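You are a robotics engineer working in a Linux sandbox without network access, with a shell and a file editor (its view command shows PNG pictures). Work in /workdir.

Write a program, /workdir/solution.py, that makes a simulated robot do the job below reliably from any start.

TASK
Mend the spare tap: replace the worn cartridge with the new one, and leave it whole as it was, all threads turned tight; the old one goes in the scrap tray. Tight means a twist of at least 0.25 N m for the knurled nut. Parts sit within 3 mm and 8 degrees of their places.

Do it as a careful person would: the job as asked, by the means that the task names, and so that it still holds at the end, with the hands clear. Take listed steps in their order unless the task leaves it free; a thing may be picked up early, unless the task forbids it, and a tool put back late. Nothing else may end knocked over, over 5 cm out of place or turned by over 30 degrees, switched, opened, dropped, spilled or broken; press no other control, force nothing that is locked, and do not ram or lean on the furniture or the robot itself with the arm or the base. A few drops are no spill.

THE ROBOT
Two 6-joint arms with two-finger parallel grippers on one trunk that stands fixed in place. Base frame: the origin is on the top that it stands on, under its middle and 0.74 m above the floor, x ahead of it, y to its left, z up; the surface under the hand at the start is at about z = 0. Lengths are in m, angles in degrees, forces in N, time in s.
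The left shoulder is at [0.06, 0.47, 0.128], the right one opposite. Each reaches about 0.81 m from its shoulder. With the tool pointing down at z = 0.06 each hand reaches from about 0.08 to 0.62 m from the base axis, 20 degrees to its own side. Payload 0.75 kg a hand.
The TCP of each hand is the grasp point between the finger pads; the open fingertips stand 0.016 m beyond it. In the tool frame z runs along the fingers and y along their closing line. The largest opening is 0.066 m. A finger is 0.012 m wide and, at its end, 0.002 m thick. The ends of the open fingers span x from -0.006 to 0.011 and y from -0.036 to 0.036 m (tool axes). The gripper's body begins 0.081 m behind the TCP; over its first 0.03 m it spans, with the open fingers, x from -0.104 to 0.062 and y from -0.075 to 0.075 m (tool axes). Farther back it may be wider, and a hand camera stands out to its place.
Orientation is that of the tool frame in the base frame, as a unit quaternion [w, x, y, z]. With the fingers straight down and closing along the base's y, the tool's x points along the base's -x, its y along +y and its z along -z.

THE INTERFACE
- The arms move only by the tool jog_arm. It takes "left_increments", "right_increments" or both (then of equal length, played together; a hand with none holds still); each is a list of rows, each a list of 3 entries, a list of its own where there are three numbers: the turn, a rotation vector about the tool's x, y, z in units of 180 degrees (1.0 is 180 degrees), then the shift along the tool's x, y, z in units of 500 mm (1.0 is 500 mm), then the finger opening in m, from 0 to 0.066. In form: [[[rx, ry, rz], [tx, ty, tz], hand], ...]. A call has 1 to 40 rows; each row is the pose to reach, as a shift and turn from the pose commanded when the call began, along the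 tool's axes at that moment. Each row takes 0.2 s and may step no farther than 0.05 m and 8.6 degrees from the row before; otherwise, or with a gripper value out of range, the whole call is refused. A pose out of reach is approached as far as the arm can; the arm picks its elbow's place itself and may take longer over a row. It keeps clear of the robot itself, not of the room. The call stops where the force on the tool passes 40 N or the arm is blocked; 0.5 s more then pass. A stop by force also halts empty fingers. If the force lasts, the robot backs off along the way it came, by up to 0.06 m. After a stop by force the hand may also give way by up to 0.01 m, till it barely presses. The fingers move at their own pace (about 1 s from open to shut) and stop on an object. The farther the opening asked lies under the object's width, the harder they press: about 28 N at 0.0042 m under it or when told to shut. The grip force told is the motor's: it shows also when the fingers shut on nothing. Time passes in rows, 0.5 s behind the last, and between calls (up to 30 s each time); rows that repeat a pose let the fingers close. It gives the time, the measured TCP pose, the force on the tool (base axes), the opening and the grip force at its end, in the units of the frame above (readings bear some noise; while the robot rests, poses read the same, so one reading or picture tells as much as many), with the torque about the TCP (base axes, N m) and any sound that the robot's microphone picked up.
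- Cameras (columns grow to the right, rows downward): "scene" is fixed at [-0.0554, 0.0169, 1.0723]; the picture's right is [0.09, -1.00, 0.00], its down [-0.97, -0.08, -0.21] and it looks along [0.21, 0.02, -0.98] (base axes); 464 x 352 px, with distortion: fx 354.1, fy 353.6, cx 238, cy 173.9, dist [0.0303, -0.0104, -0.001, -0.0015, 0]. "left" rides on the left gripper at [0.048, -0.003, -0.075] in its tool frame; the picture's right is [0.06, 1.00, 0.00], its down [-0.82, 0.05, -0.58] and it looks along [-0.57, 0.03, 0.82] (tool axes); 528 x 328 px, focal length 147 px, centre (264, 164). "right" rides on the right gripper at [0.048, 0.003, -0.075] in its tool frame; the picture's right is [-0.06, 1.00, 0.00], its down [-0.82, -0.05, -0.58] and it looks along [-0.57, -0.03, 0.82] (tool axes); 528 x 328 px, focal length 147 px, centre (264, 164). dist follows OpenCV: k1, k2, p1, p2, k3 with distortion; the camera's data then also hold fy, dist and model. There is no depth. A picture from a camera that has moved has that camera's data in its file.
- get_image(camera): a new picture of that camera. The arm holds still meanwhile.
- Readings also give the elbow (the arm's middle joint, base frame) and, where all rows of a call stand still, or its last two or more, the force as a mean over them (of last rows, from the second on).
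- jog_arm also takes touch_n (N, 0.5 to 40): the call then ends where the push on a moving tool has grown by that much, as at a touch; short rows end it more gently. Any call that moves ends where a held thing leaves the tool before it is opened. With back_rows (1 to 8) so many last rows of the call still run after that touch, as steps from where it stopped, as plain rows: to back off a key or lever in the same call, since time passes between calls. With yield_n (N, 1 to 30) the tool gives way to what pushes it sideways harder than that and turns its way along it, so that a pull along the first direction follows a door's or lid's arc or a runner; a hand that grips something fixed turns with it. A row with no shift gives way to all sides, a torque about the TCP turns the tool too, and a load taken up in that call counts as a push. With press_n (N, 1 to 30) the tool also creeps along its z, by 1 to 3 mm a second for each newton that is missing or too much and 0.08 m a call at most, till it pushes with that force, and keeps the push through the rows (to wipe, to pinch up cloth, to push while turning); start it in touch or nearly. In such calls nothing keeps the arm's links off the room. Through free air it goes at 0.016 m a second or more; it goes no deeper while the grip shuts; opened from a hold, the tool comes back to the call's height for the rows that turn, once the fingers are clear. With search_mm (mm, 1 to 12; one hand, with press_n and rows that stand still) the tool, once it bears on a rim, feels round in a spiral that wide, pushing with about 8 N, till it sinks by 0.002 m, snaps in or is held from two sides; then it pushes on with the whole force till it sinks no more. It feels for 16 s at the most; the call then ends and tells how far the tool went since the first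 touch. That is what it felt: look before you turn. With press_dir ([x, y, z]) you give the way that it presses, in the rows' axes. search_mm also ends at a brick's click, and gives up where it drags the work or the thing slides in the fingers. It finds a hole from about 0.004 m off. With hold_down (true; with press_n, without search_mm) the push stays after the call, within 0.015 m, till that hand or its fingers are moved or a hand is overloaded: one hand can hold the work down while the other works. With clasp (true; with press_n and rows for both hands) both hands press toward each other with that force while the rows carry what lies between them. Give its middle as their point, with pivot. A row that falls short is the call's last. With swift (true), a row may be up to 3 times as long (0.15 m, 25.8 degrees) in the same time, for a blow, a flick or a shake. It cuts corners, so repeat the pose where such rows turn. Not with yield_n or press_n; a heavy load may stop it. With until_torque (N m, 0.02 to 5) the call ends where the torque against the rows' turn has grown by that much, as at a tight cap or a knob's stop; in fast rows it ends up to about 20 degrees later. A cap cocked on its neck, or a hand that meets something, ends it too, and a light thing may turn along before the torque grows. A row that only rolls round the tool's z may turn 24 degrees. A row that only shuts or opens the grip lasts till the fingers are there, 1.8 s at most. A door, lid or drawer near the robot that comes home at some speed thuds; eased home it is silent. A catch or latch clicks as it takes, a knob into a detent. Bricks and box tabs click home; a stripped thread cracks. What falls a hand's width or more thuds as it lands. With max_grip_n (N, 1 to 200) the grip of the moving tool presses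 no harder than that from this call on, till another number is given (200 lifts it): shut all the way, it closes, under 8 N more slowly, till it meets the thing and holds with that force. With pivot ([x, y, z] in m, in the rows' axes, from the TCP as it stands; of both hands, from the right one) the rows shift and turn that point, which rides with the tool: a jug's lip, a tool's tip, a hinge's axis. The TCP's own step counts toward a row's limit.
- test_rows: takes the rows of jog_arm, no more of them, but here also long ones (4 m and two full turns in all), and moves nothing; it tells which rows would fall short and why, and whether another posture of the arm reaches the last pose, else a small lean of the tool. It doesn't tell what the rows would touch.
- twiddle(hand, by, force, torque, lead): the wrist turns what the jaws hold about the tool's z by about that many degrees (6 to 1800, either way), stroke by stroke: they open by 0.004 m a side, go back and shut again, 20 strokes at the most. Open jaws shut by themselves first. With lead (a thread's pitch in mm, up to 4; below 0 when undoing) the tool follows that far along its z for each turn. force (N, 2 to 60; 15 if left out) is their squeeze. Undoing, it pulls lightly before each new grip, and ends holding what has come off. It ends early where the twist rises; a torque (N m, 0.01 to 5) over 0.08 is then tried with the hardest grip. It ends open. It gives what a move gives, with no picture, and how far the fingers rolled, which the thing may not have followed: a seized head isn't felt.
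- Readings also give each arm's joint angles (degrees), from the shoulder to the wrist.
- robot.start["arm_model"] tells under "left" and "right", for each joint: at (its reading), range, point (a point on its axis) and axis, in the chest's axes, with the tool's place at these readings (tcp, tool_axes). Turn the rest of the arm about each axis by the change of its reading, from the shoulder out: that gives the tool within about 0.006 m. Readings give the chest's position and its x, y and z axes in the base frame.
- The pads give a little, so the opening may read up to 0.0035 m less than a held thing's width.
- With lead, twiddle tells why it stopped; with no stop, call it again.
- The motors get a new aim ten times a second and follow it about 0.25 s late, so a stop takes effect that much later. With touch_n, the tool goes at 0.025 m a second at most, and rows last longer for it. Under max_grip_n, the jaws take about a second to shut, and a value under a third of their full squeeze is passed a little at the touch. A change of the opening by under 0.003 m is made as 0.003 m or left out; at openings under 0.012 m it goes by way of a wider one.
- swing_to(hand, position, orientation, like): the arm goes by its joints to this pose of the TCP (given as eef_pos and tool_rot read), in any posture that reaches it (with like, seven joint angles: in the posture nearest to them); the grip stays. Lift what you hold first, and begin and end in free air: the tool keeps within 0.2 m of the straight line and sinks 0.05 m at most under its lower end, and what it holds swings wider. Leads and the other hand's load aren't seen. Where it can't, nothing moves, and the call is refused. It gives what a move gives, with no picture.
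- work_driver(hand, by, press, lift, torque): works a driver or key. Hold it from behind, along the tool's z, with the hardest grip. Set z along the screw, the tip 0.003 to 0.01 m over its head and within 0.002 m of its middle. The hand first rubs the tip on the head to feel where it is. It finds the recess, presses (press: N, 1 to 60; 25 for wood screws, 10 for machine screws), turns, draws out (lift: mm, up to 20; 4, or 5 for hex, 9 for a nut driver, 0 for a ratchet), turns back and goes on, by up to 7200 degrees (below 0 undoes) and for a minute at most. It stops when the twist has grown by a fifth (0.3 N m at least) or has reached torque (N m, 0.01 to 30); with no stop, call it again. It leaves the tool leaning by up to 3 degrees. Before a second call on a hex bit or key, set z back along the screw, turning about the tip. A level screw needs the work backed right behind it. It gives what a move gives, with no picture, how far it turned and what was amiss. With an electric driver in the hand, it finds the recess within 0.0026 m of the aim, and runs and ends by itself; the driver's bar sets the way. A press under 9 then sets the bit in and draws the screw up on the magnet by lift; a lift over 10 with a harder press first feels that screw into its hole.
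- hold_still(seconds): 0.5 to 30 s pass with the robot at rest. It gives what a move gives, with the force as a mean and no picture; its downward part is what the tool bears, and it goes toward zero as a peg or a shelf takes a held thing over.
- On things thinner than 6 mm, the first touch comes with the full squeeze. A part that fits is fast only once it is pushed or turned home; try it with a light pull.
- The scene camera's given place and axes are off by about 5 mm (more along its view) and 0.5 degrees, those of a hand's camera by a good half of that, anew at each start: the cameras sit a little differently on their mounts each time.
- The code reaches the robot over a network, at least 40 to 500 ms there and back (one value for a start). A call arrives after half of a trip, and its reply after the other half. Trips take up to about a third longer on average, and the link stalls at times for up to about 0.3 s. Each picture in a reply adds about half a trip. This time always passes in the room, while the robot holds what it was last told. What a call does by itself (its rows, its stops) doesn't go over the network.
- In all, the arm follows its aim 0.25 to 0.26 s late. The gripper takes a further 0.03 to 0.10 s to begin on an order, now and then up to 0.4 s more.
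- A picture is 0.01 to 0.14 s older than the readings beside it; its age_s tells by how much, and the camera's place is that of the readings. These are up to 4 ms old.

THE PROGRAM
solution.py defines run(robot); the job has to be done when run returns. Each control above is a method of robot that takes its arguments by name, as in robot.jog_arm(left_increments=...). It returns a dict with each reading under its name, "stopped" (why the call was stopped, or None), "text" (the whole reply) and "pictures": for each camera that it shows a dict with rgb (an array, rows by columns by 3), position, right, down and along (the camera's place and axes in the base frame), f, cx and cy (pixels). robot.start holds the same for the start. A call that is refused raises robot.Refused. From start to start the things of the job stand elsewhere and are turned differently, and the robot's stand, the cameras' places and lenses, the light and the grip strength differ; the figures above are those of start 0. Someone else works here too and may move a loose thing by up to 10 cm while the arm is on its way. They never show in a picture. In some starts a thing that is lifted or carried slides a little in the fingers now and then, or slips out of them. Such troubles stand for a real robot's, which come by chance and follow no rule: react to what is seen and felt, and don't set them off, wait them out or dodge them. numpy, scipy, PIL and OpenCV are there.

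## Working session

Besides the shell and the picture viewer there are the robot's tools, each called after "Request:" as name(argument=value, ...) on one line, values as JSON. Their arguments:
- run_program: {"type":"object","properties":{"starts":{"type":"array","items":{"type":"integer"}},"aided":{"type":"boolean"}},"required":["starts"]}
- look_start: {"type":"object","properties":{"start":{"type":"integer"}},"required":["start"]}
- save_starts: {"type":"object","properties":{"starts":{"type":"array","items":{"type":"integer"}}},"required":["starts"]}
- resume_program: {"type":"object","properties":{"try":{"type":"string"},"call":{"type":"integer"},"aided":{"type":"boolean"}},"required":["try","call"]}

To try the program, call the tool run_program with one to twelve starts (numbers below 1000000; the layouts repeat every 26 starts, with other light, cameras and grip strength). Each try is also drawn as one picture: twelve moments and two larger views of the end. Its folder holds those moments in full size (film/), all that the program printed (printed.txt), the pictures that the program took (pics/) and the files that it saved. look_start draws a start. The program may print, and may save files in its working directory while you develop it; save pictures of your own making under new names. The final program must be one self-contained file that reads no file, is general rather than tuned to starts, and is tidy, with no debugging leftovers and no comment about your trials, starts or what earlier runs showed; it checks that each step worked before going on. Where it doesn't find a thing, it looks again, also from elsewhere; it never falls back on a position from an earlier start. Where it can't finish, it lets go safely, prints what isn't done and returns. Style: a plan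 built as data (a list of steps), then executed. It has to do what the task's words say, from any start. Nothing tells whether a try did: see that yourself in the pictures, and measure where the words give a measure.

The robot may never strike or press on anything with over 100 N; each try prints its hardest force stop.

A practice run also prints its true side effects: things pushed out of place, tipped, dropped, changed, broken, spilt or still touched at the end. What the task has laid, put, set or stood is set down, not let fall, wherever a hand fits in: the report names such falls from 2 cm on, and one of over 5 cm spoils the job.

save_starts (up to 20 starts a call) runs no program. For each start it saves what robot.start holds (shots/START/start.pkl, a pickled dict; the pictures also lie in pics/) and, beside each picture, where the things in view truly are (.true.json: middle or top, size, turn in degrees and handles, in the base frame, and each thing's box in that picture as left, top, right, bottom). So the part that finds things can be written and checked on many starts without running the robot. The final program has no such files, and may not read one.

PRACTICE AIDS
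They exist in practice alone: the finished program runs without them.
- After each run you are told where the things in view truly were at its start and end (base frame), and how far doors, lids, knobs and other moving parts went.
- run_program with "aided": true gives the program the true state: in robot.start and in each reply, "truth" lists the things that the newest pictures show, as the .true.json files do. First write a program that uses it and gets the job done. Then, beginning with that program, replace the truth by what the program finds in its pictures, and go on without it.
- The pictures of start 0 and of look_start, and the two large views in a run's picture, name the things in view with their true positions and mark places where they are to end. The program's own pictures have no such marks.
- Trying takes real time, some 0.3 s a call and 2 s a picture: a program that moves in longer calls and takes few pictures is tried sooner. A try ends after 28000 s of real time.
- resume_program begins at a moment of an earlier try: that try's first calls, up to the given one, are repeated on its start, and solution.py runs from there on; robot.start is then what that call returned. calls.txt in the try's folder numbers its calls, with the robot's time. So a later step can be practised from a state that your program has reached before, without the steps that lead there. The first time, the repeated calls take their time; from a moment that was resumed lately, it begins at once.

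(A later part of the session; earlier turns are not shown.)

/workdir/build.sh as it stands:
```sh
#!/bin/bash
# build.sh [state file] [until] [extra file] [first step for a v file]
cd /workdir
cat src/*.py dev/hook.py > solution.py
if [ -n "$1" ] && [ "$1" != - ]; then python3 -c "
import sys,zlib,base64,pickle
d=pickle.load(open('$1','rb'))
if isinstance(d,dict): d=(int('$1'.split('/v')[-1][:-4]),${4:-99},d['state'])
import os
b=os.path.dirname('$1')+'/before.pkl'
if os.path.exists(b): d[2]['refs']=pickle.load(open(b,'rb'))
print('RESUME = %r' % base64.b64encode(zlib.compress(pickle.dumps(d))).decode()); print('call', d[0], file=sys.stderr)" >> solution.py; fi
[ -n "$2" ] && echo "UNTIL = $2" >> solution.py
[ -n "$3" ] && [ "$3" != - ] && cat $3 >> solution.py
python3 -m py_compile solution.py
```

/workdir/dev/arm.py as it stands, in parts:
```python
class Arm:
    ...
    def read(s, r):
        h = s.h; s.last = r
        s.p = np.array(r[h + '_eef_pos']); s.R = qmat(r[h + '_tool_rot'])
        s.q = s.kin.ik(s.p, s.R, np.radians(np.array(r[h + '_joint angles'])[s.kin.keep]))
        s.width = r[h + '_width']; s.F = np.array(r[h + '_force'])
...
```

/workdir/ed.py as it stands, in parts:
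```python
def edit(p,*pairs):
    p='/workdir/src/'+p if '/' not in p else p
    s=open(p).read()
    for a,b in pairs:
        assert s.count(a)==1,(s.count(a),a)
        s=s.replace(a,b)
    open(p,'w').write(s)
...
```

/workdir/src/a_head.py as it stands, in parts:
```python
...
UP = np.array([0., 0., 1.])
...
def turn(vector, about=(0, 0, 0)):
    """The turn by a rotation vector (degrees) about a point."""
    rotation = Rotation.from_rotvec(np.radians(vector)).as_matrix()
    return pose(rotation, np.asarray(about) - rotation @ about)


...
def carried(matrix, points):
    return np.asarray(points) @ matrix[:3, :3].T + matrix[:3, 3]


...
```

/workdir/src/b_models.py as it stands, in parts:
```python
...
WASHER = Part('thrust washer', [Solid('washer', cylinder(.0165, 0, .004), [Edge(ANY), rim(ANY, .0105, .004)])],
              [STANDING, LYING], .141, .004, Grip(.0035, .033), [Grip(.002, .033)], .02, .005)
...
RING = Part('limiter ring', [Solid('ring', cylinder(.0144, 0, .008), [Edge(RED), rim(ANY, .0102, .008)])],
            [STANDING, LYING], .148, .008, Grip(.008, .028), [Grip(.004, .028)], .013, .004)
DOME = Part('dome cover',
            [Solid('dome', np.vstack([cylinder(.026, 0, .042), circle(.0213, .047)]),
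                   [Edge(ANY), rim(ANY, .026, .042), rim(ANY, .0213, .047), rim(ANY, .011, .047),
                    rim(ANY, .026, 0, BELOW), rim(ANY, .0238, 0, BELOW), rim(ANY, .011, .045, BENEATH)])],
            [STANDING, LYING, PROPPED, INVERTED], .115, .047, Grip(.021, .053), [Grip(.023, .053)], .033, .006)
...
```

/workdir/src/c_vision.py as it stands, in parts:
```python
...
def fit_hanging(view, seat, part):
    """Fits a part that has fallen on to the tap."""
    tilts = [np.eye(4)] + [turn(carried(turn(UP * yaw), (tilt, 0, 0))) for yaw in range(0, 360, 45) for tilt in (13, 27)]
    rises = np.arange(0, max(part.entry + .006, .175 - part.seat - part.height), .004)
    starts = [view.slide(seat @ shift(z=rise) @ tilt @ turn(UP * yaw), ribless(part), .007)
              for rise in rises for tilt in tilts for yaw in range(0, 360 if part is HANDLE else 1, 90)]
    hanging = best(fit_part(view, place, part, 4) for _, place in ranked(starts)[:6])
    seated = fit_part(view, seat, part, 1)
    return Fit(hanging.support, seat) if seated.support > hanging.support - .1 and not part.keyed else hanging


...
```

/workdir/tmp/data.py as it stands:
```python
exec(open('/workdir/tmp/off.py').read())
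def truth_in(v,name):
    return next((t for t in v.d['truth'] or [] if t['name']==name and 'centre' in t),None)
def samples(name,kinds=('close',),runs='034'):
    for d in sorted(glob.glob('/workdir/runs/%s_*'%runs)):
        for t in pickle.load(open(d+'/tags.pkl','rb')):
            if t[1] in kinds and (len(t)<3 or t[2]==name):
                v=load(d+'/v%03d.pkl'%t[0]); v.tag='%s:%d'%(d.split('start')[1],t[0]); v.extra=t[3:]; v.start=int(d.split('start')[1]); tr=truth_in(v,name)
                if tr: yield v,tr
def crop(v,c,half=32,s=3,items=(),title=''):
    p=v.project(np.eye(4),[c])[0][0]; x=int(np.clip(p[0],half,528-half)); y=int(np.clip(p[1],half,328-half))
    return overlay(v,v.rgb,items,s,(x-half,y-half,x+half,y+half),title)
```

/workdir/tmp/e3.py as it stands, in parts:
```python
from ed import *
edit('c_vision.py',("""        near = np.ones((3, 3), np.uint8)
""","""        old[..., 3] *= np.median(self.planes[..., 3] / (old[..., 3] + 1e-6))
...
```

```bash
cd /workdir; sed -n 400,760p src/f_job.py
```

```text
            fits = [Fit((looks * old.support + new.support) / (looks + 1), new.pose) for old, new in zip(sight.fits, again)]
            sight = Sight(arm, view, relief, ranked(fits))
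            if sight.fits[0] is fits[0]:
                break
        if sight.fits[0] is not fits[0] or again[0].support < SURE:
            self.failures += [tool] * 2
            raise Trouble(f'the {part.name} is not as it seemed')
        yaw = yaw_of(place if part is NEW else fits[0].pose) if part.keyed else grasp.yaw
        place = self.grounded(view, part, fits[0].pose, yaw) if tilt_of(place) < 10 else fits[0].pose
        self.take(arm, part, place, tool_for(part, place, grasp), grasp.grip, .02 * is_low(part, place))
        arm.ready = grasp.stage == READY
        arm.move(shift(z=APPROACH) @ arm.pose, pace=.012)

    def grounded(self, view, part, place, yaw):
        """The pose of a standing part. The ground tells its height better than a picture; a tall one may be in a tray."""
        rise = min((height - place[2, 3] for height in self.floor(place[:3, 3], .01)), key=abs)
        rise = rise if is_low(part, place) else max(rise + .003, 0)
        return standing(along_sight(view, place, rise * (abs(rise) < .012))[:3, 3], yaw)

    def hand_for(self, arm, part, place):
        """This arm, unless only the other one could take a part there."""
        relief = Relief(self.things(part), self.bare)
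        return next((hand for hand in (arm, self.other(arm)) if any(self.feasible(hand, part, place, relief))), arm)

    def fetch(self, arm, part):
        """Takes a loose part in some way: from where it was left, from the tap, or from elsewhere on the table."""
        if self.holder:
            self.park(arm)
        last = self.places[part.name]
        if part.name in self.resting and len(self.failed_at(last)) < 3:
            sight = self.find_loose(self.hand_for(arm, part, last), part, last)
            if sight and sight.fits[0].support > CERTAIN and rests_alike(sight.fits[0].pose, last):
                return self.pick(sight, part)
        self.resting.discard(part.name)
        if apart(last, self.tap) < .1 and self.take_hanging(arm, part, CLEAR, 1):
            return None
        seen, sights = [], []
        for guess, changes in self.clues(part):
            if len(self.failed_at(guess)) < 4 and all(apart(guess, place) > .025 for place in seen):
                seen.append(guess)
                if sight := self.find_loose(self.hand_for(arm, part, guess), part, guess, changes):
                    sights.append(sight)
                    if sight.fits[0].support > CLEAR:
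                        return self.pick(sight, part)
        if self.take_hanging(arm, part, CERTAIN, 3):
            return None
        if not sights:
            self.failures.clear()
            raise Trouble(f'the {part.name} is not to be seen')
        return self.pick(max(sights, key=lambda sight: sight.fits[0].support), part)

    def obtain(self, arm, part):
        """Gets a loose part into this hand as it is needed; till then it is set down and taken anew."""
        for _ in range(8):
            if arm.part and arm.part.name == part.name and arm.ready:
                return
            if self.holder:
                self.park(arm)
            if arm.leaning or arm is not self.eye:
                self.see_tap(arm, *self.approach(arm, part))
            self.fetch(arm, part)
        raise Trouble(f'the {part.name} cannot be taken as it has to be held')

    # -------------------------------------------- setting down

    def release(self, arm, height=HOVER):
        arm.ease()
        part, arm.part = arm.part, None
        top = carried(arm.pose @ arm.hold, corners_of(part.solids))[:, 2].max()
        arm.grip(opening_for(arm.span + .001))
        if part is HANDLE and tilt_of(arm.pose @ arm.hold) > 20:  # a finger is beside or under the lever
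            arm.move(arm.pose @ shift(z=-.04), pace=.004)
        arm.rise(max(height, arm.height + .02), top + TIPS - arm.height)

    def set_down(self, arm, place, rest):
        """Sets the held part at place, by touch; there it is to tip into the pose rest."""
        part, target = arm.part, place @ inverse(arm.hold)
        arm.travel(shift(z=APPROACH) @ target)
        self.look(arm)
        target = raised(target, max((place @ inverse(arm.hold))[2, 3], TIPS))
        if not arm.lower(target, .02) or arm.height > target[2, 3] + .012:
            arm.rise(arm.height + APPROACH, 0)
            self.bare &= np.linalg.norm((TABLE - place[:3, 3])[..., :2], axis=-1) > .025
            raise Trouble(f'the {part.name} does not come to rest where it should')
        self.leave(part, shift(*(arm.pose @ arm.hold - place)[:2, 3]) @ rest)
        self.release(arm, max(arm.height + APPROACH, part.height + .04))

    def can_set(self, arm, place, relief, tightness):
        tool = place @ inverse(arm.hold)
        return (arm.reaches(tool) and arm.reaches(shift(z=APPROACH) @ tool)
                and relief.tightness(*arm.outlines(tool, opening_for(arm.span))) <= tightness)

    def free_places(self, arm, spots, relief, tightness):
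        """The ways in which the held part can be set on these spots: its pose as it leaves the fingers, and at rest."""
        for place, rest in placings(arm.part, arm.hold):
            tips = carried(place @ inverse(arm.hold), blades(opening_for(arm.span)))
            outline = np.vstack([carried(rest, corners_of(arm.part.solids)), tips[tips[:, 2] < .04]])
            free = (shift(*spot) for spot in spots if relief.room[shadow(outline + spot) > 0].min() > .008 - .004 * tightness)
            ways = ((there @ place, there @ rest) for there in free if self.can_set(arm, there @ place, relief, tightness))
            yield from islice(ways, 0, 60, 5)

    def parking(self, arm, taker):
        """Where to set the held part, near the tap, so that taker (if any) can take it and get it further; or None."""
        part, relief = arm.part, Relief(self.things(), self.bare)
        stage, radius = righting(part, arm.hold).stage - (taker is arm), part.waists[0].width / 2
        out, offset = np.linalg.norm((TABLE - arm.shoulder)[..., :2], axis=-1), TABLE - self.tap[:3, 3]
        away = np.linalg.norm(offset, axis=-1)
        handy = (out > .25) & (out < (.5 if taker is arm else .6)) & (TABLE[..., 0] < .46) & (abs(TABLE[..., 1]) < .43)
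        handy &= (away > .135) & (relief.room > max(radius, .015)) & (np.indices(away.shape) % 2 == 0).all(0)
        cramped, behind = np.clip(radius + .03 - relief.room, 0, None), np.clip(-.03 - offset[..., 0], 0, None)
        spots = TABLE[handy][np.argsort((away + 8 * cramped + 2 * behind)[handy])]
        for tightness in range(3):
            for place, rest in self.free_places(arm, spots, relief, tightness):
                if not taker or any(way[1] <= tightness for way in self.feasible(taker, part, rest, relief, stage)):
                    return place, rest
        return None

    def park(self, taker):
        """Sets what is held on a free spot of the table."""
        arm = self.holder
        for outlooks, hand in ((), taker), (((.3, .15, 0), (.35, .29, 0), (.3, .4, 0)), taker), ((), None):
            self.map_table(arm, outlooks)
            if placing := self.parking(arm, hand):
                return self.set_down(arm, *placing)
        raise Trouble(f'there is no room for the {arm.part.name}')

    # -------------------------------------------- taking apart

    def get(self, arm, part):
        """Takes the topmost part from the tap, or from where it has fallen."""
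        if part.name in self.places:
            self.fetch(arm, part)
        elif not self.holder:
            self.see_tap(arm, *self.approach(arm, part))
            seat = self.mounted[-1].seat
            place = self.pull(arm, part, self.tap @ shift(z=seat))
            if part is RING:
                arm.level = place[2, 3] - seat

    def take_off(self, part):
        if self.mounted[-1] is NUT is part:
            self.undo_nut()
        self.get(self.main, part)
        self.park(self.main)

    def around_nut(self, arm):
        self.see_tap(arm)
        arm.opening = OPEN
        if arm.lower(self.tap @ shift(z=NUT.seat + .013 + PAD[2]) @ pointing_down()):
            arm.rise(HOVER)
            raise Trouble('the fingers met something on their way to the nut')

    def grip_nut(self, arm, angle):
        """Takes a new grip on the nut, with the wrist wound to this angle."""
        if arm.opening < OPEN:
            arm.grip(OPEN)
        arm.wind(angle)
        arm.grip(0.)
        if abs(arm.width - NUT.grip.width + .001) > .003:
            self.leave_nut(arm)
            raise Trouble('the fingers did not get the nut')

    def leave_nut(self, arm):
        arm.grip(OPEN)
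        arm.wind(0)
        arm.rise(HOVER)

    def undo_nut(self):
        arm = self.main
        self.around_nut(arm)
        for _ in range(5):
            self.grip_nut(arm, STROKE / 2)
            arm.roll(-STROKE, -PITCH * STROKE / 360)
        self.leave_nut(arm)
        self.mounted[-1], self.turned = LOOSE_NUT, 0

    def scrap(self):
        arm = self.right
        tray = self.find_tray()
        self.get(arm, WORN)
        self.obtain(arm, WORN)
        relief, outward = Relief(self.things(), self.bare), unit((tray[:3, 3] - arm.shoulder) * [1, 1, 0])
        ways = [shift(*tray[:2, 3] + outward[:2] * further, .004) @ turn(UP * heading(outward)) @ place
                for place, _ in placings(WORN, arm.hold) for further in (0, .012, .024)]
        place = min(ways, key=lambda way: sum(not self.can_set(arm, way, relief, tightness) for tightness in range(3)))
        self.set_down(arm, place, place)
        tray, sight = self.find_tray(), self.find_loose(arm, WORN, self.places[WORN.name])
        if not sight or np.linalg.norm((middle_of(WORN, sight.fits[0].pose) - tray[:3, 3])[:2]) > .045:
            raise Trouble('the worn cartridge is not in the scrap tray')
        self.leave(WORN, sight.fits[0].pose)

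    # -------------------------------------------- rebuilding

    def seated(self, arm, part, stretched):
        """Measures the held part and the tap under it; gives the tool's pose with that part on its seat."""
        view, model, top = self.look(arm), tap_model(self.mounted), carried(self.tap, UP * .14)
        rise = .004 if arm.level is None else .0004
        if stretched:
            found = fit_tap(view, self.tap, self.mounted, .012, rise=rise)
        else:
            found = view.fit(view.slide(self.tap, model, .006).pose, model, [.003, .003, rise / 4, .5, .5, 1], top)
        if found.support < SURE:
            arm.rise(HOVER, 0)
            self.see_tap(arm, *self.approach(arm, part))
            raise Trouble('the tap is not where it was')
        self.tap = shift(*carried(found.pose, UP * .14) - top) @ self.tap
        return self.tap @ shift(z=part.seat) @ inverse(arm.hold)

    def aim(self, arm, part):
        """Brings the held part over the tap, looking on the way down. A stretched arm's lean is measured anew."""
        stretched = self.approach(arm, part)[1] > 12
        arm.travel(raised(self.tap @ inverse(arm.hold), CRUISE if part is NEW else HOVER))
        target = self.seated(arm, part, stretched)
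        if stretched or arm.lower(shift(z=part.entry + .01) @ target):
            return target
        return self.seated(arm, part, False)

    def seat(self, arm, part, target):
        """Feels the held part down to its seat; tells whether it got there."""
        def home():
            return arm.height < target[2, 3] + part.slack

        if not arm.lower(shift(z=part.entry) @ target):
            arm.lower(target, .007, .002)
        if not home() and part in (NEW, LOOSE_NUT, HANDLE) and arm.height < target[2, 3] + part.entry + .008:
            arm.press(8., search_mm=6 if part is NEW else 4)
            for yaw in (4, -8, 12, -16, 8) if part.keyed else ():
                if not home():
                    arm.ease()
                    arm.move(turn(UP * yaw, (arm.pose @ arm.hold)[:3, 3]) @ arm.pose)
                    arm.lower(target, .007, 0.)
        return home() and apart(arm.pose, target) < .009

    def put_on(self, part):
        arm = self.left if part is NEW else self.main
        if self.mounted[-1:] != [part]:
            self.obtain(arm, part)
            for nudge in NUDGES:
                if self.seat(arm, part, self.aim(arm, part) @ shift(*nudge * (2 if part is NEW else 1))):
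                    break
                arm.rise(HOVER, part.entry / 2)
            else:
                self.park(arm)
                self.resting.discard(part.name)
                raise Trouble(f'the {part.name} does not go on')
            self.mounted.append(part)
            self.release(arm)
        if not self.is_seated(arm, part):
            self.places[self.mounted.pop().name] = self.tap
            raise Trouble(f'the {part.name} is not on its seat')

    def is_seated(self, arm, part):
        """Looks whether the topmost part is on its seat."""
        try:
            view = self.see_tap(arm, *self.approach(arm, part))
        except Trouble:
            return False
        seat, model = self.tap @ shift(z=part.seat), only(tap_model(self.mounted), part.solids[0].name)
        if part is WASHER:
            return has_washer(view, seat, self.tap)
        found = view.fit(self.tap, model, [.0007] * 3 + [.1, .1, 3], carried(self.tap, UP * .15), reaches=(2, 1.5))
        return found.support > SURE and (part is not HANDLE or lever_is_right(view, seat))

    def do_up_nut(self):
        arm = self.main
        self.around_nut(arm)
        for _ in range(9):
            self.grip_nut(arm, -STROKE / 2)
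            start = arm.rolled(arm.reading)
            snug = arm.roll(STROKE, PITCH * STROKE / 360, until_torque=.12)
            self.turned += arm.rolled(arm.reading) - start
            if snug and self.tighten(arm, TIGHT if self.turned > THREAD else TIGHT / 2):
                break
        else:
            self.leave_nut(arm)
            raise Trouble('the knurled nut does not get tight')
        self.leave_nut(arm)
        if self.turned <= THREAD:
            self.undo_nut()
            raise Trouble('the knurled nut has jammed on its thread')
        self.mounted[-1] = NUT

    def tighten(self, arm, twist):
        """Turns the nut on by small steps; tells whether the twist got there."""
        self.grip_nut(arm, -60)
        for _ in range(25):
            arm.play([turn(UP * 3)] * 2)
            if arm.twist > twist:
                return True
        return False

    def snap_dome(self):
        arm = self.main
        arm.grip(.03)
        self.see_tap(arm)
        heard = ''
        if arm.lower(self.tap @ shift(z=DOME.seat + DOME.height + TIPS) @ pointing_down() @ shift(-PAD[0]), .006):
            for force in 15, 20, 25, 30, 30:
                if 'snap' not in heard:
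                    arm.press(force)
                    heard += arm.reply['text']
        arm.ease()
        arm.rise(HOVER)
        if 'snap' not in heard:
            raise Trouble('the dome cover does not snap home')

    # -------------------------------------------- going through the plan

    def attempt(self, step):
        """Carries out a step, anew after each mishap; tells whether it is done."""
        for _ in range(16):
            try:
                step.action(self, *step.arguments)
                return True
            except (Trouble, self.refusal, ValueError, IndexError, cv2.error) as trouble:
                print(f'{step.words}: {trouble}')
                if isinstance(trouble, Slip):
                    self.places[trouble.part.name] = trouble.place
        return False

    def stand_back(self):
        """Puts down what is still held and takes both hands clear."""
        self.attempt(Step('put down what is held', lambda job: job.holder and job.park(job.holder)))
        for arm in self.left, self.right:
            self.attempt(Step('stand back', Job.clear, [arm]))


Step = namedtuple('Step', 'words action arguments', defaults=((),))
PLAN = [Step('find the tap', Job.find_tap),
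        Step('find the leaflet', Job.find_leaflet),
        Step('note how the table looks', Job.note_table),
        Step('look for room on the table', Job.map_table),
        Step('take off the mixer handle', Job.take_off, [HANDLE]),
        Step('take off the dome cover', Job.take_off, [DOME]),
        Step('take off the limiter ring', Job.take_off, [RING]),
        Step('undo the knurled nut', Job.undo_nut),
        Step('take off the knurled nut', Job.take_off, [NUT]),
        Step('take off the thrust washer', Job.take_off, [WASHER]),
        Step('find the new cartridge', Job.find_new),
        Step('put the worn cartridge in the scrap tray', Job.scrap),
        Step('put in the new cartridge', Job.put_on, [NEW]),
        Step('put on the thrust washer', Job.put_on, [WASHER]),
        Step('put on the knurled nut', Job.put_on, [LOOSE_NUT]),
        Step('turn the knurled nut tight', Job.do_up_nut),
        Step('put on the limiter ring', Job.put_on, [RING]),
        Step('put on the dome cover', Job.put_on, [DOME]),
        Step('push the dome cover home', Job.snap_dome),
        Step('put on the mixer handle', Job.put_on, [HANDLE])]


def run(robot):
    job = Job(robot)
    left = list(PLAN)
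    while left and job.attempt(left[0]):
        left.pop(0)
    job.stand_back()
    print('Not done: ' + '; '.join(step.words for step in left) if left else 'The tap is mended.')
```

```bash
cd /workdir; cat dev/hook.py dev/x_drop2.py; cat tmp/h2.py tmp/h3.py; cat ev lg lv
```

```text
import pickle, time, base64, zlib, traceback, random
np.set_printoptions(precision=1, suppress=True, linewidth=220, floatmode='fixed')
LOGF = open('log.txt', 'w')
_print = print
def log(*a): _print(*a, file=LOGF, flush=True)
def print(*a): log('!!', *a); _print('#%d' % JOB[0].left.robot.n, *a)
CALLS = []
class Spy:
    def __init__(s, robot, n=0): s.r = robot; s.n = n; s.start = robot.start; s.Refused = robot.Refused; s.pic = None; s.truth = None; s.clock = 0
    def __getattr__(s, name):
        def call(**kw):
            s.n += 1; r = getattr(s.r, name)(**kw); s.kw = {k: v for k, v in kw.items() if 'increments' not in k}
            if name == 'get_image': s.pic = r['pictures'][kw['camera']]; s.truth = r.get('truth')
            if name in ('jog_arm', 'hold_still'): CALLS.append((s.n, {k: v[-1] if 'increments' in k else v for k, v in kw.items()}, {k: v for k, v in r.items() if k not in ('pictures', 'truth')}))
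            if name == 'test_rows': log('  #%d test' % s.n, r['text'][:200])
            s.clock = r.get('clock', s.clock)
            return r
        return call
def brief(a, tag=''):
    L = a.reply; h = a.side; P = a.pose
    extra = [l for l in L['text'].split('\n') if not l.startswith(('left_', 'right_', 'chest', 'clock', 'right joints', 'left joints', 'stops so far'))]
    log('  #%d %.0fs %s%s' % (a.robot.n, L['clock'], h[0], tag), P[:3, 3] * 1000, 'yaw %.1f' % yaw_of(P @ inverse(pointing_down())), 'lean', lean_of(P @ turn([180, 0, 0]))[:2], 'F', L[h + '_force'], 'Tz', L[h + '_ft_torque'][2], 'w %.1f' % (L[h + '_width'] * 1000), 'g', L[h + '_grip_force'], a.robot.kw or '', extra or '')
_note = Arm.note
def note(a, r):
    _note(a, r)
    if hasattr(a, 'mount'): brief(a)
Arm.note = note
_look = Arm.look
JOB = [None]
NAMED = dict(PARTS, loose=LOOSE_NUT)
def pname(p): return 'loose' if p is LOOSE_NUT else p.name
def state(job):
    d = {k: v for k, v in job.__dict__.items() if k not in ('refusal', 'left', 'right', 'main', 'bare', 'mounted', 'eye', 'before')}
    d['main'] = job.main.side; d['eye'] = job.eye and job.eye.side; d['mounted'] = [pname(p) for p in job.mounted]; d['bare'] = np.packbits(job.bare)
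    for h in ('left', 'right'): d[h] = {k: (pname(v) if k == 'part' and v else v) for k, v in getattr(job, h).__dict__.items() if k not in ('robot', 'reply')}
    return d
def unpack(b):
    b=np.unpackbits(b)
    if len(b)>90000: return b[:TABLE[...,0].size].reshape(TABLE.shape[:2]).astype(bool)
    out=np.zeros(TABLE.shape[:2],bool); out[:194,20:420]=b[:194*400].reshape(194,400); return out
def restore(robot, d):
    job = Job.__new__(Job); job.__dict__.update(d); job.refusal = robot.Refused
    for h in ('left', 'right'):
        a = Arm.__new__(Arm); a.level = None; a.__dict__.update(d[h]); a.robot = robot; a.part = NAMED.get(a.part); setattr(job, h, a)
    job.main = getattr(job, d['main']); job.eye = d['eye'] and getattr(job, d['eye']); job.mounted = [NAMED[n] for n in d['mounted']]
    job.bare = unpack(d['bare'])
    job.before = {}
    for o, (pic, camera, hidden) in d.get('refs', {}).items():
        v = View(pic); v.camera = camera; v.hidden = hidden; job.before[o] = v
    if 'refs' in d: pickle.dump(job.__dict__.pop('refs'), open('before.pkl', 'wb'))
    return job
LAST = {}
def look(a):
    v = _look(a); s = a.robot; LAST['arm'] = a
    pickle.dump(dict(pic=s.pic, truth=s.truth, side=a.side, pose=a.pose, mount=a.mount, width=a.width, state=state(JOB[0]) if JOB[0] else None), open('v%03d.pkl' % s.n, 'wb'))
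    log('  #%d look' % s.n, '; '.join('%s %s y%s t%s' % (t['name'].split()[-1] if 'cartridge' not in t['name'] else t['name'].split()[0], [round(x * 1000) for x in t['centre']], t.get('yaw'), t.get('tilt')) for t in s.truth or [] if 'centre' in t and t['name'].split()[-1] not in ('leaflet', 'napkin', 'basket') and t['name'] != 'parts tray'))
    return v
Arm.look = look
def logged(name):
    f = globals()[name]
    def g(*a, **k):
        r = f(*a, **k); P = r.pose
        log('     %s %.2f' % (name, r.support), P[:3, 3] * 1000, 'yaw %.1f' % yaw_of(P), 'lean', lean_of(P)[:2], *(['top', carried(P, UP * .15) * 1000, 'armlean', turn_of(pose(LAST['arm'].lean))[:2]] if name == 'fit_tap' else []))
        FITS.append((LAST['arm'].robot.n, name, P, r.support, [x.name for x in a if isinstance(x, Part)])); pickle.dump(FITS, open('fits.pkl', 'wb'))
        return r
    globals()[name] = g
FITS = []
for _n in [n for n in globals() if n.startswith(('fit_', 'rib_')) and n != 'fit_part']: logged(_n)
_likely = likely_poses
def likely_poses(view, spots, part, reach):
    t0 = time.process_time(); r = _likely(view, spots, part, reach)
    log('     likely %s %d spots %.1fs:' % (part.name, len(spots), time.process_time() - t0), '; '.join('%.2f %s t%.0f' % (s, middle_of(part, P) * 1000, tilt_of(P)) for s, P in r[:5]))
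    return r
def traced(name):
    f = getattr(Job, name)
    def g(job, *a, **k):
        log('   > %s' % name, *[x.name if isinstance(x, Part) else x.side for x in a if isinstance(x, (Part, Arm))])
        t0 = time.process_time(); r = f(job, *a, **k)
        if name in ('is_seated', 'take_hanging', 'seat', 'tighten', 'choose'): log('   < %s' % name, r)
        if name == 'parking': log('   < parking %.1fs' % (time.process_time() - t0), r and (r[0][:3, 3] * 1000, round(tilt_of(r[0])), round(tilt_of(r[1])), round(yaw_of(r[0]))))
        if name == 'survey':
            log('   < survey', a[0], 'at', job.left.robot.n)
            if len(a) == 1: REFS[a[0]] = (job.left.robot.pic, r.camera, r.hidden.copy()); pickle.dump(REFS, open('before.pkl', 'wb'))
        if name == 'find_loose': log('   < find_loose', r and '; '.join('%.2f %s t%.0f' % (s, middle_of(a[1], P) * 1000, tilt_of(P)) for s, P in r.fits))
        return r
    setattr(Job, name, g)
for _n in 'see_tap survey take_hanging find_loose take pull release set_down park parking choose pick fetch obtain aim seat is_seated tighten'.split(): traced(_n)
REFS = {}; RESUME = None; UNTIL = 99; EXTRA = None
def run(robot):
    first = 0
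    if RESUME:
        n, first, d = pickle.loads(zlib.decompress(base64.b64decode(RESUME))); robot = Spy(robot, n); job = restore(robot, d)
    else:
        robot = Spy(robot); job = Job(robot)
    JOB[0] = job
    try:
        for number, step in list(enumerate(PLAN))[first:UNTIL]:
            log('== step %d at call %d: %s' % (number, robot.n, step.words)); pickle.dump((robot.n, number, state(job)), open('s%02d.pkl' % number, 'wb'))
            if not job.attempt(step):
                print('GAVE UP'); break
        pickle.dump((robot.n, min(UNTIL, len(PLAN)), state(job)), open('s%02d.pkl' % min(UNTIL, len(PLAN)), 'wb'))
        if EXTRA: EXTRA(job)
        elif UNTIL == 99: job.stand_back()
    except Exception:
        log(traceback.format_exc()); _print(traceback.format_exc()[-900:])
    pickle.dump((CALLS, robot.start.get('arm_model')), open('calls.pkl', 'wb'))
    _print('END', robot.n, 'clock %.0f' % robot.clock)
CHANCE = .3
DROPPED = []; RND = []
_travel, _play = Arm.travel, Arm.play
def travel(a, target, wary=False):
    if not RND: RND.append(random.Random(int(a.robot.start['pictures']['left']['rgb'].sum()) if 'left' in a.robot.start.get('pictures', {}) else 1))
    key = a.part and (a.part.name, NEW in JOB[0].mounted)
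    a.doomed = bool(key) and key not in DROPPED and len(DROPPED) < 4 and RND[0].random() < CHANCE
    if a.doomed: DROPPED.append(key)
    _travel(a, target, wary)
def play(a, changes, **options):
    if not getattr(a, 'doomed', False): return _play(a, changes, **options)
    a.doomed = False; k = RND[0].randint(1, len(changes)); rows = a.rows(changes[:k] + [changes[k - 1]] * 2)
    for row in rows[a.side + '_increments'][max(k - 2, 0):]: row[2] = min(a.span + .012, OPEN)
    a.note(a.robot.jog_arm(**rows)); slip, a.part = Slip(a.part, a.pose @ a.hold), None
    print('DROP', slip.part.name, np.round(a.pose[:3, 3] * 1000)); a.grip(OPEN)
    raise slip
Arm.travel, Arm.play = travel, play
exec(open('/workdir/tmp/data.py').read())
rows=pickle.load(open('/workdir/tmp/hover.pkl','rb')); G={}; N=dict(PARTS,loose=LOOSE_NUT)
for (m,side,yaw),d,n,tap in rows[int(sys.argv[1])::2]:
    v=load(d+'/v%03d.pkl'%n)
    for on,parts in (1,[N[x] for x in m[-1:]]),(0,([WORN,NEW] if not m else STACK[len(m)-1:len(m)])):
        for part in parts:
            if yaw and part not in (WORN,NEW) or not yaw and part is NEW: continue
            f=fit_hanging(v,tap@shift(z=part.seat),part)
            G.setdefault((part.name,on),[]).append((round(f.support,2),d[-3:],n,round((f.pose[2,3]-tap[2,3]-part.seat)*1000),round(tilt_of(f.pose))))
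pickle.dump(G,open('/workdir/tmp/h2_%s.pkl'%sys.argv[1],'wb'))
import pickle
G={}
for k in 0,1:
    for key,A in pickle.load(open('/workdir/tmp/h2_%d.pkl'%k,'rb')).items(): G.setdefault(key,[]).extend(A)
for key,A in sorted(G.items()):
    A=sorted(A); f=lambda a:'%.2f %s:%d z%d t%d'%a
    print(key,len(A),'med %.2f'%A[len(A)//2][0],' | '.join(map(f,A[:4] if key[1] else A[-4:])), 'maxz %d maxt %d'%(max(abs(a[3]) for a in A),max(a[4] for a in A)) if key[1] else '')
#!/bin/bash
# ev RUN: per try, the calls per step, the seat results, the weak fits and all mishaps
python3 - "$@" <<'P'
import sys,re,glob
for d in sorted(glob.glob('/workdir/runs/%s*'%sys.argv[1])):
    out=[];n=0;step=None;cur=[]
    for l in open(d+'/log.txt'):
        m=re.match(r'\s*#(\d+)',l)
        if m: n=int(m.group(1))
        m=re.match(r'== step (\d+) at call (\d+)',l)
        if m: out.append('\n  ' * 0 + '|%s@%s'%m.groups()); continue
        if l.startswith('!!'): out.append('#%d!%s'%(n,l.split(': ',1)[-1].strip()))
        if '< seat False' in l: out.append('MISS#%d'%n)
        m=re.match(r'\s+(fit_\w+|rib_of) ([\d.]+)',l)
        if m and len(sys.argv)>2 and (m.group(1)!='fit_tap'): out.append('%s%s'%(m.group(1)[4],m.group(2)[1:]))
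        if 'tint' in l: out.append(l.strip().replace(' ',''))
        if 'stopped' in l and 'torque' not in l: out.append('STOP#%d'%n)
    print(d.split('/')[-1],' '.join(out),'END',n)
P
#!/bin/bash
# lg run_dir [keep words]: the log, with only the named things of the truth
python3 - "$@" <<'P'
import sys,re,glob
d=glob.glob('/workdir/runs/%s*'%sys.argv[1])[0]; keep=sys.argv[2].split(',') if len(sys.argv)>2 else []
lo,hi=(int(sys.argv[3]),int(sys.argv[4])) if len(sys.argv)>4 else (0,9999); n=0
for l in open(d+'/log.txt'):
    if l.startswith('Traceback'): break
    l=l.rstrip(); m=re.match(r'\s*#(\d+)',l)
    if m: n=int(m.group(1))
    if not lo<=n<=hi: continue
    if ' look ' in l:
        a,b=l.split(' look ',1); l=a+' look '+'; '.join(t for t in b.split('; ') if t.split(' ')[0] in keep)
    l=re.sub(r", 'press_dir': \[[^]]*\]",'',l)
    print(re.sub(r' +',' ',l).replace('[ ','[')[:330])
P
#!/bin/bash
# lv run_start keep lo hi: the log without the moves
/workdir/lg "$@" | grep -v '^ #[0-9]* [0-9]*s [lr] \|> survey\|fit_tap\|> see_tap\|> choose\|> find_loose\|> pick\|> fetch\|> obtain' | sed 's/ yaw .* lean .*//; s/\.[0-9]\([] ]\)/\1/g' | cut -c1-${W:-210}
```

```bash
cd /workdir; cat > tmp/e1.py <<'E'
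from ed import *
edit('c_vision.py',("""    tilts = [np.eye(4)] + [turn(carried(turn(UP * yaw), (tilt, 0, 0))) for yaw in range(0, 360, 45) for tilt in (13, 27)]
""","""    angles = (13, 27) if part in (WASHER, RING, DOME) else (13,)
    tilts = [np.eye(4)] + [turn(carried(turn(UP * yaw), (angle, 0, 0))) for yaw in range(0, 360, 45) for angle in angles]
"""))
E
python3 -c "exec(open('tmp/e1.py').read())"; grep -n "part in (" src/*.py; export OMP_NUM_THREADS=1 OPENBLAS_NUM_THREADS=1; cat tmp/data.py | head -20
```

```text
src/c_vision.py:313:    angles = (13, 27) if part in (WASHER, RING, DOME) else (13,)
src/f_job.py:624:        if not home() and part in (NEW, LOOSE_NUT, HANDLE) and arm.height < target[2, 3] + part.entry + .008:
exec(open('/workdir/tmp/off.py').read())
def truth_in(v,name):
    return next((t for t in v.d['truth'] or [] if t['name']==name and 'centre' in t),None)
def samples(name,kinds=('close',),runs='034'):
    for d in sorted(glob.glob('/workdir/runs/%s_*'%runs)):
        for t in pickle.load(open(d+'/tags.pkl','rb')):
            if t[1] in kinds and (len(t)<3 or t[2]==name):
                v=load(d+'/v%03d.pkl'%t[0]); v.tag='%s:%d'%(d.split('start')[1],t[0]); v.extra=t[3:]; v.start=int(d.split('start')[1]); tr=truth_in(v,name)
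                if tr: yield v,tr
def crop(v,c,half=32,s=3,items=(),title=''):
    p=v.project(np.eye(4),[c])[0][0]; x=int(np.clip(p[0],half,528-half)); y=int(np.clip(p[1],half,328-half))
    return overlay(v,v.rgb,items,s,(x-half,y-half,x+half,y+half),title)
```

```bash
cd /workdir; export OMP_NUM_THREADS=1 OPENBLAS_NUM_THREADS=1; (python3 tmp/h2.py 0 & python3 tmp/h2.py 1; wait); python3 tmp/h3.py; ./build.sh - 99 dev/x_drop2.py; cp -r src src_v039
```

```text
('dome cover', 0) 50 med 0.45 0.50 t69:620 z-6 t13 | 0.50 t72:102 z-2 t19 | 0.53 100:608 z-2 t17 | 0.53 t73:107 z-4 t14 
('dome cover', 1) 51 med 0.83 0.61 114:130 z0 t0 | 0.68 t66:59 z0 t1 | 0.70 101:190 z0 t0 | 0.72 t70:655 z0 t0 maxz 3 maxt 7
('knurled nut', 0) 49 med 0.34 0.41 113:751 z16 t2 | 0.41 t67:241 z0 t9 | 0.42 102:459 z0 t0 | 0.42 t65:237 z4 t5 
('knurled nut', 1) 76 med 0.76 0.66 t65:524 z0 t0 | 0.66 t68:194 z0 t0 | 0.66 t74:500 z0 t0 | 0.67 101:341 z0 t0 maxz 4 maxt 15
('limiter ring', 0) 76 med 0.49 0.55 t97:153 z0 t0 | 0.56 102:193 z0 t0 | 0.57 112:202 z-1 t13 | 0.60 t75:155 z-1 t13 
('limiter ring', 1) 50 med 0.86 0.74 t76:109 z10 t11 | 0.76 t71:591 z0 t0 | 0.78 100:110 z0 t0 | 0.79 108:155 z0 t0 maxz 11 maxt 13
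('mixer handle', 0) 51 med 0.51 0.55 113:112 z6 t15 | 0.56 t75:675 z5 t12 | 0.56 t98:59 z0 t14 | 0.57 t73:59 z-3 t14 
('mixer handle', 1) 49 med 0.73 0.46 t68:845 z2 t12 | 0.57 114:69 z0 t16 | 0.61 101:22 z-1 t18 | 0.65 t65:752 z0 t13 maxz 6 maxt 18
('new cartridge', 0) 29 med 0.45 0.51 t75:338 z-1 t16 | 0.51 t98:347 z21 t13 | 0.52 107:512 z4 t13 | 0.55 t73:353 z17 t16 
('new cartridge', 1) 26 med 0.70 0.39 t71:400 z22 t14 | 0.58 t97:563 z17 t13 | 0.62 t98:488 z0 t13 | 0.63 t67:389 z-1 t0 maxz 22 maxt 19
('thrust washer', 0) 19 med 0.58 0.65 104:396 z6 t16 | 0.71 102:409 z4 t14 | 0.72 115:473 z0 t14 | 0.73 107:562 z0 t0 
('thrust washer', 1) 49 med 0.66 0.58 114:440 z0 t0 | 0.58 t76:444 z0 t0 | 0.59 106:508 z0 t0 | 0.60 t65:237 z0 t0 maxz 16 maxt 27
('worn cartridge', 0) 29 med 0.60 0.66 109:481 z22 t16 | 0.67 t68:344 z27 t16 | 0.68 107:515 z26 t15 | 0.68 t99:339 z30 t13 
('worn cartridge', 1) 28 med 0.75 0.64 t70:282 z0 t0 | 0.66 106:562 z0 t0 | 0.67 114:522 z0 t0 | 0.71 101:446 z0 t1 maxz 0 maxt 1
```

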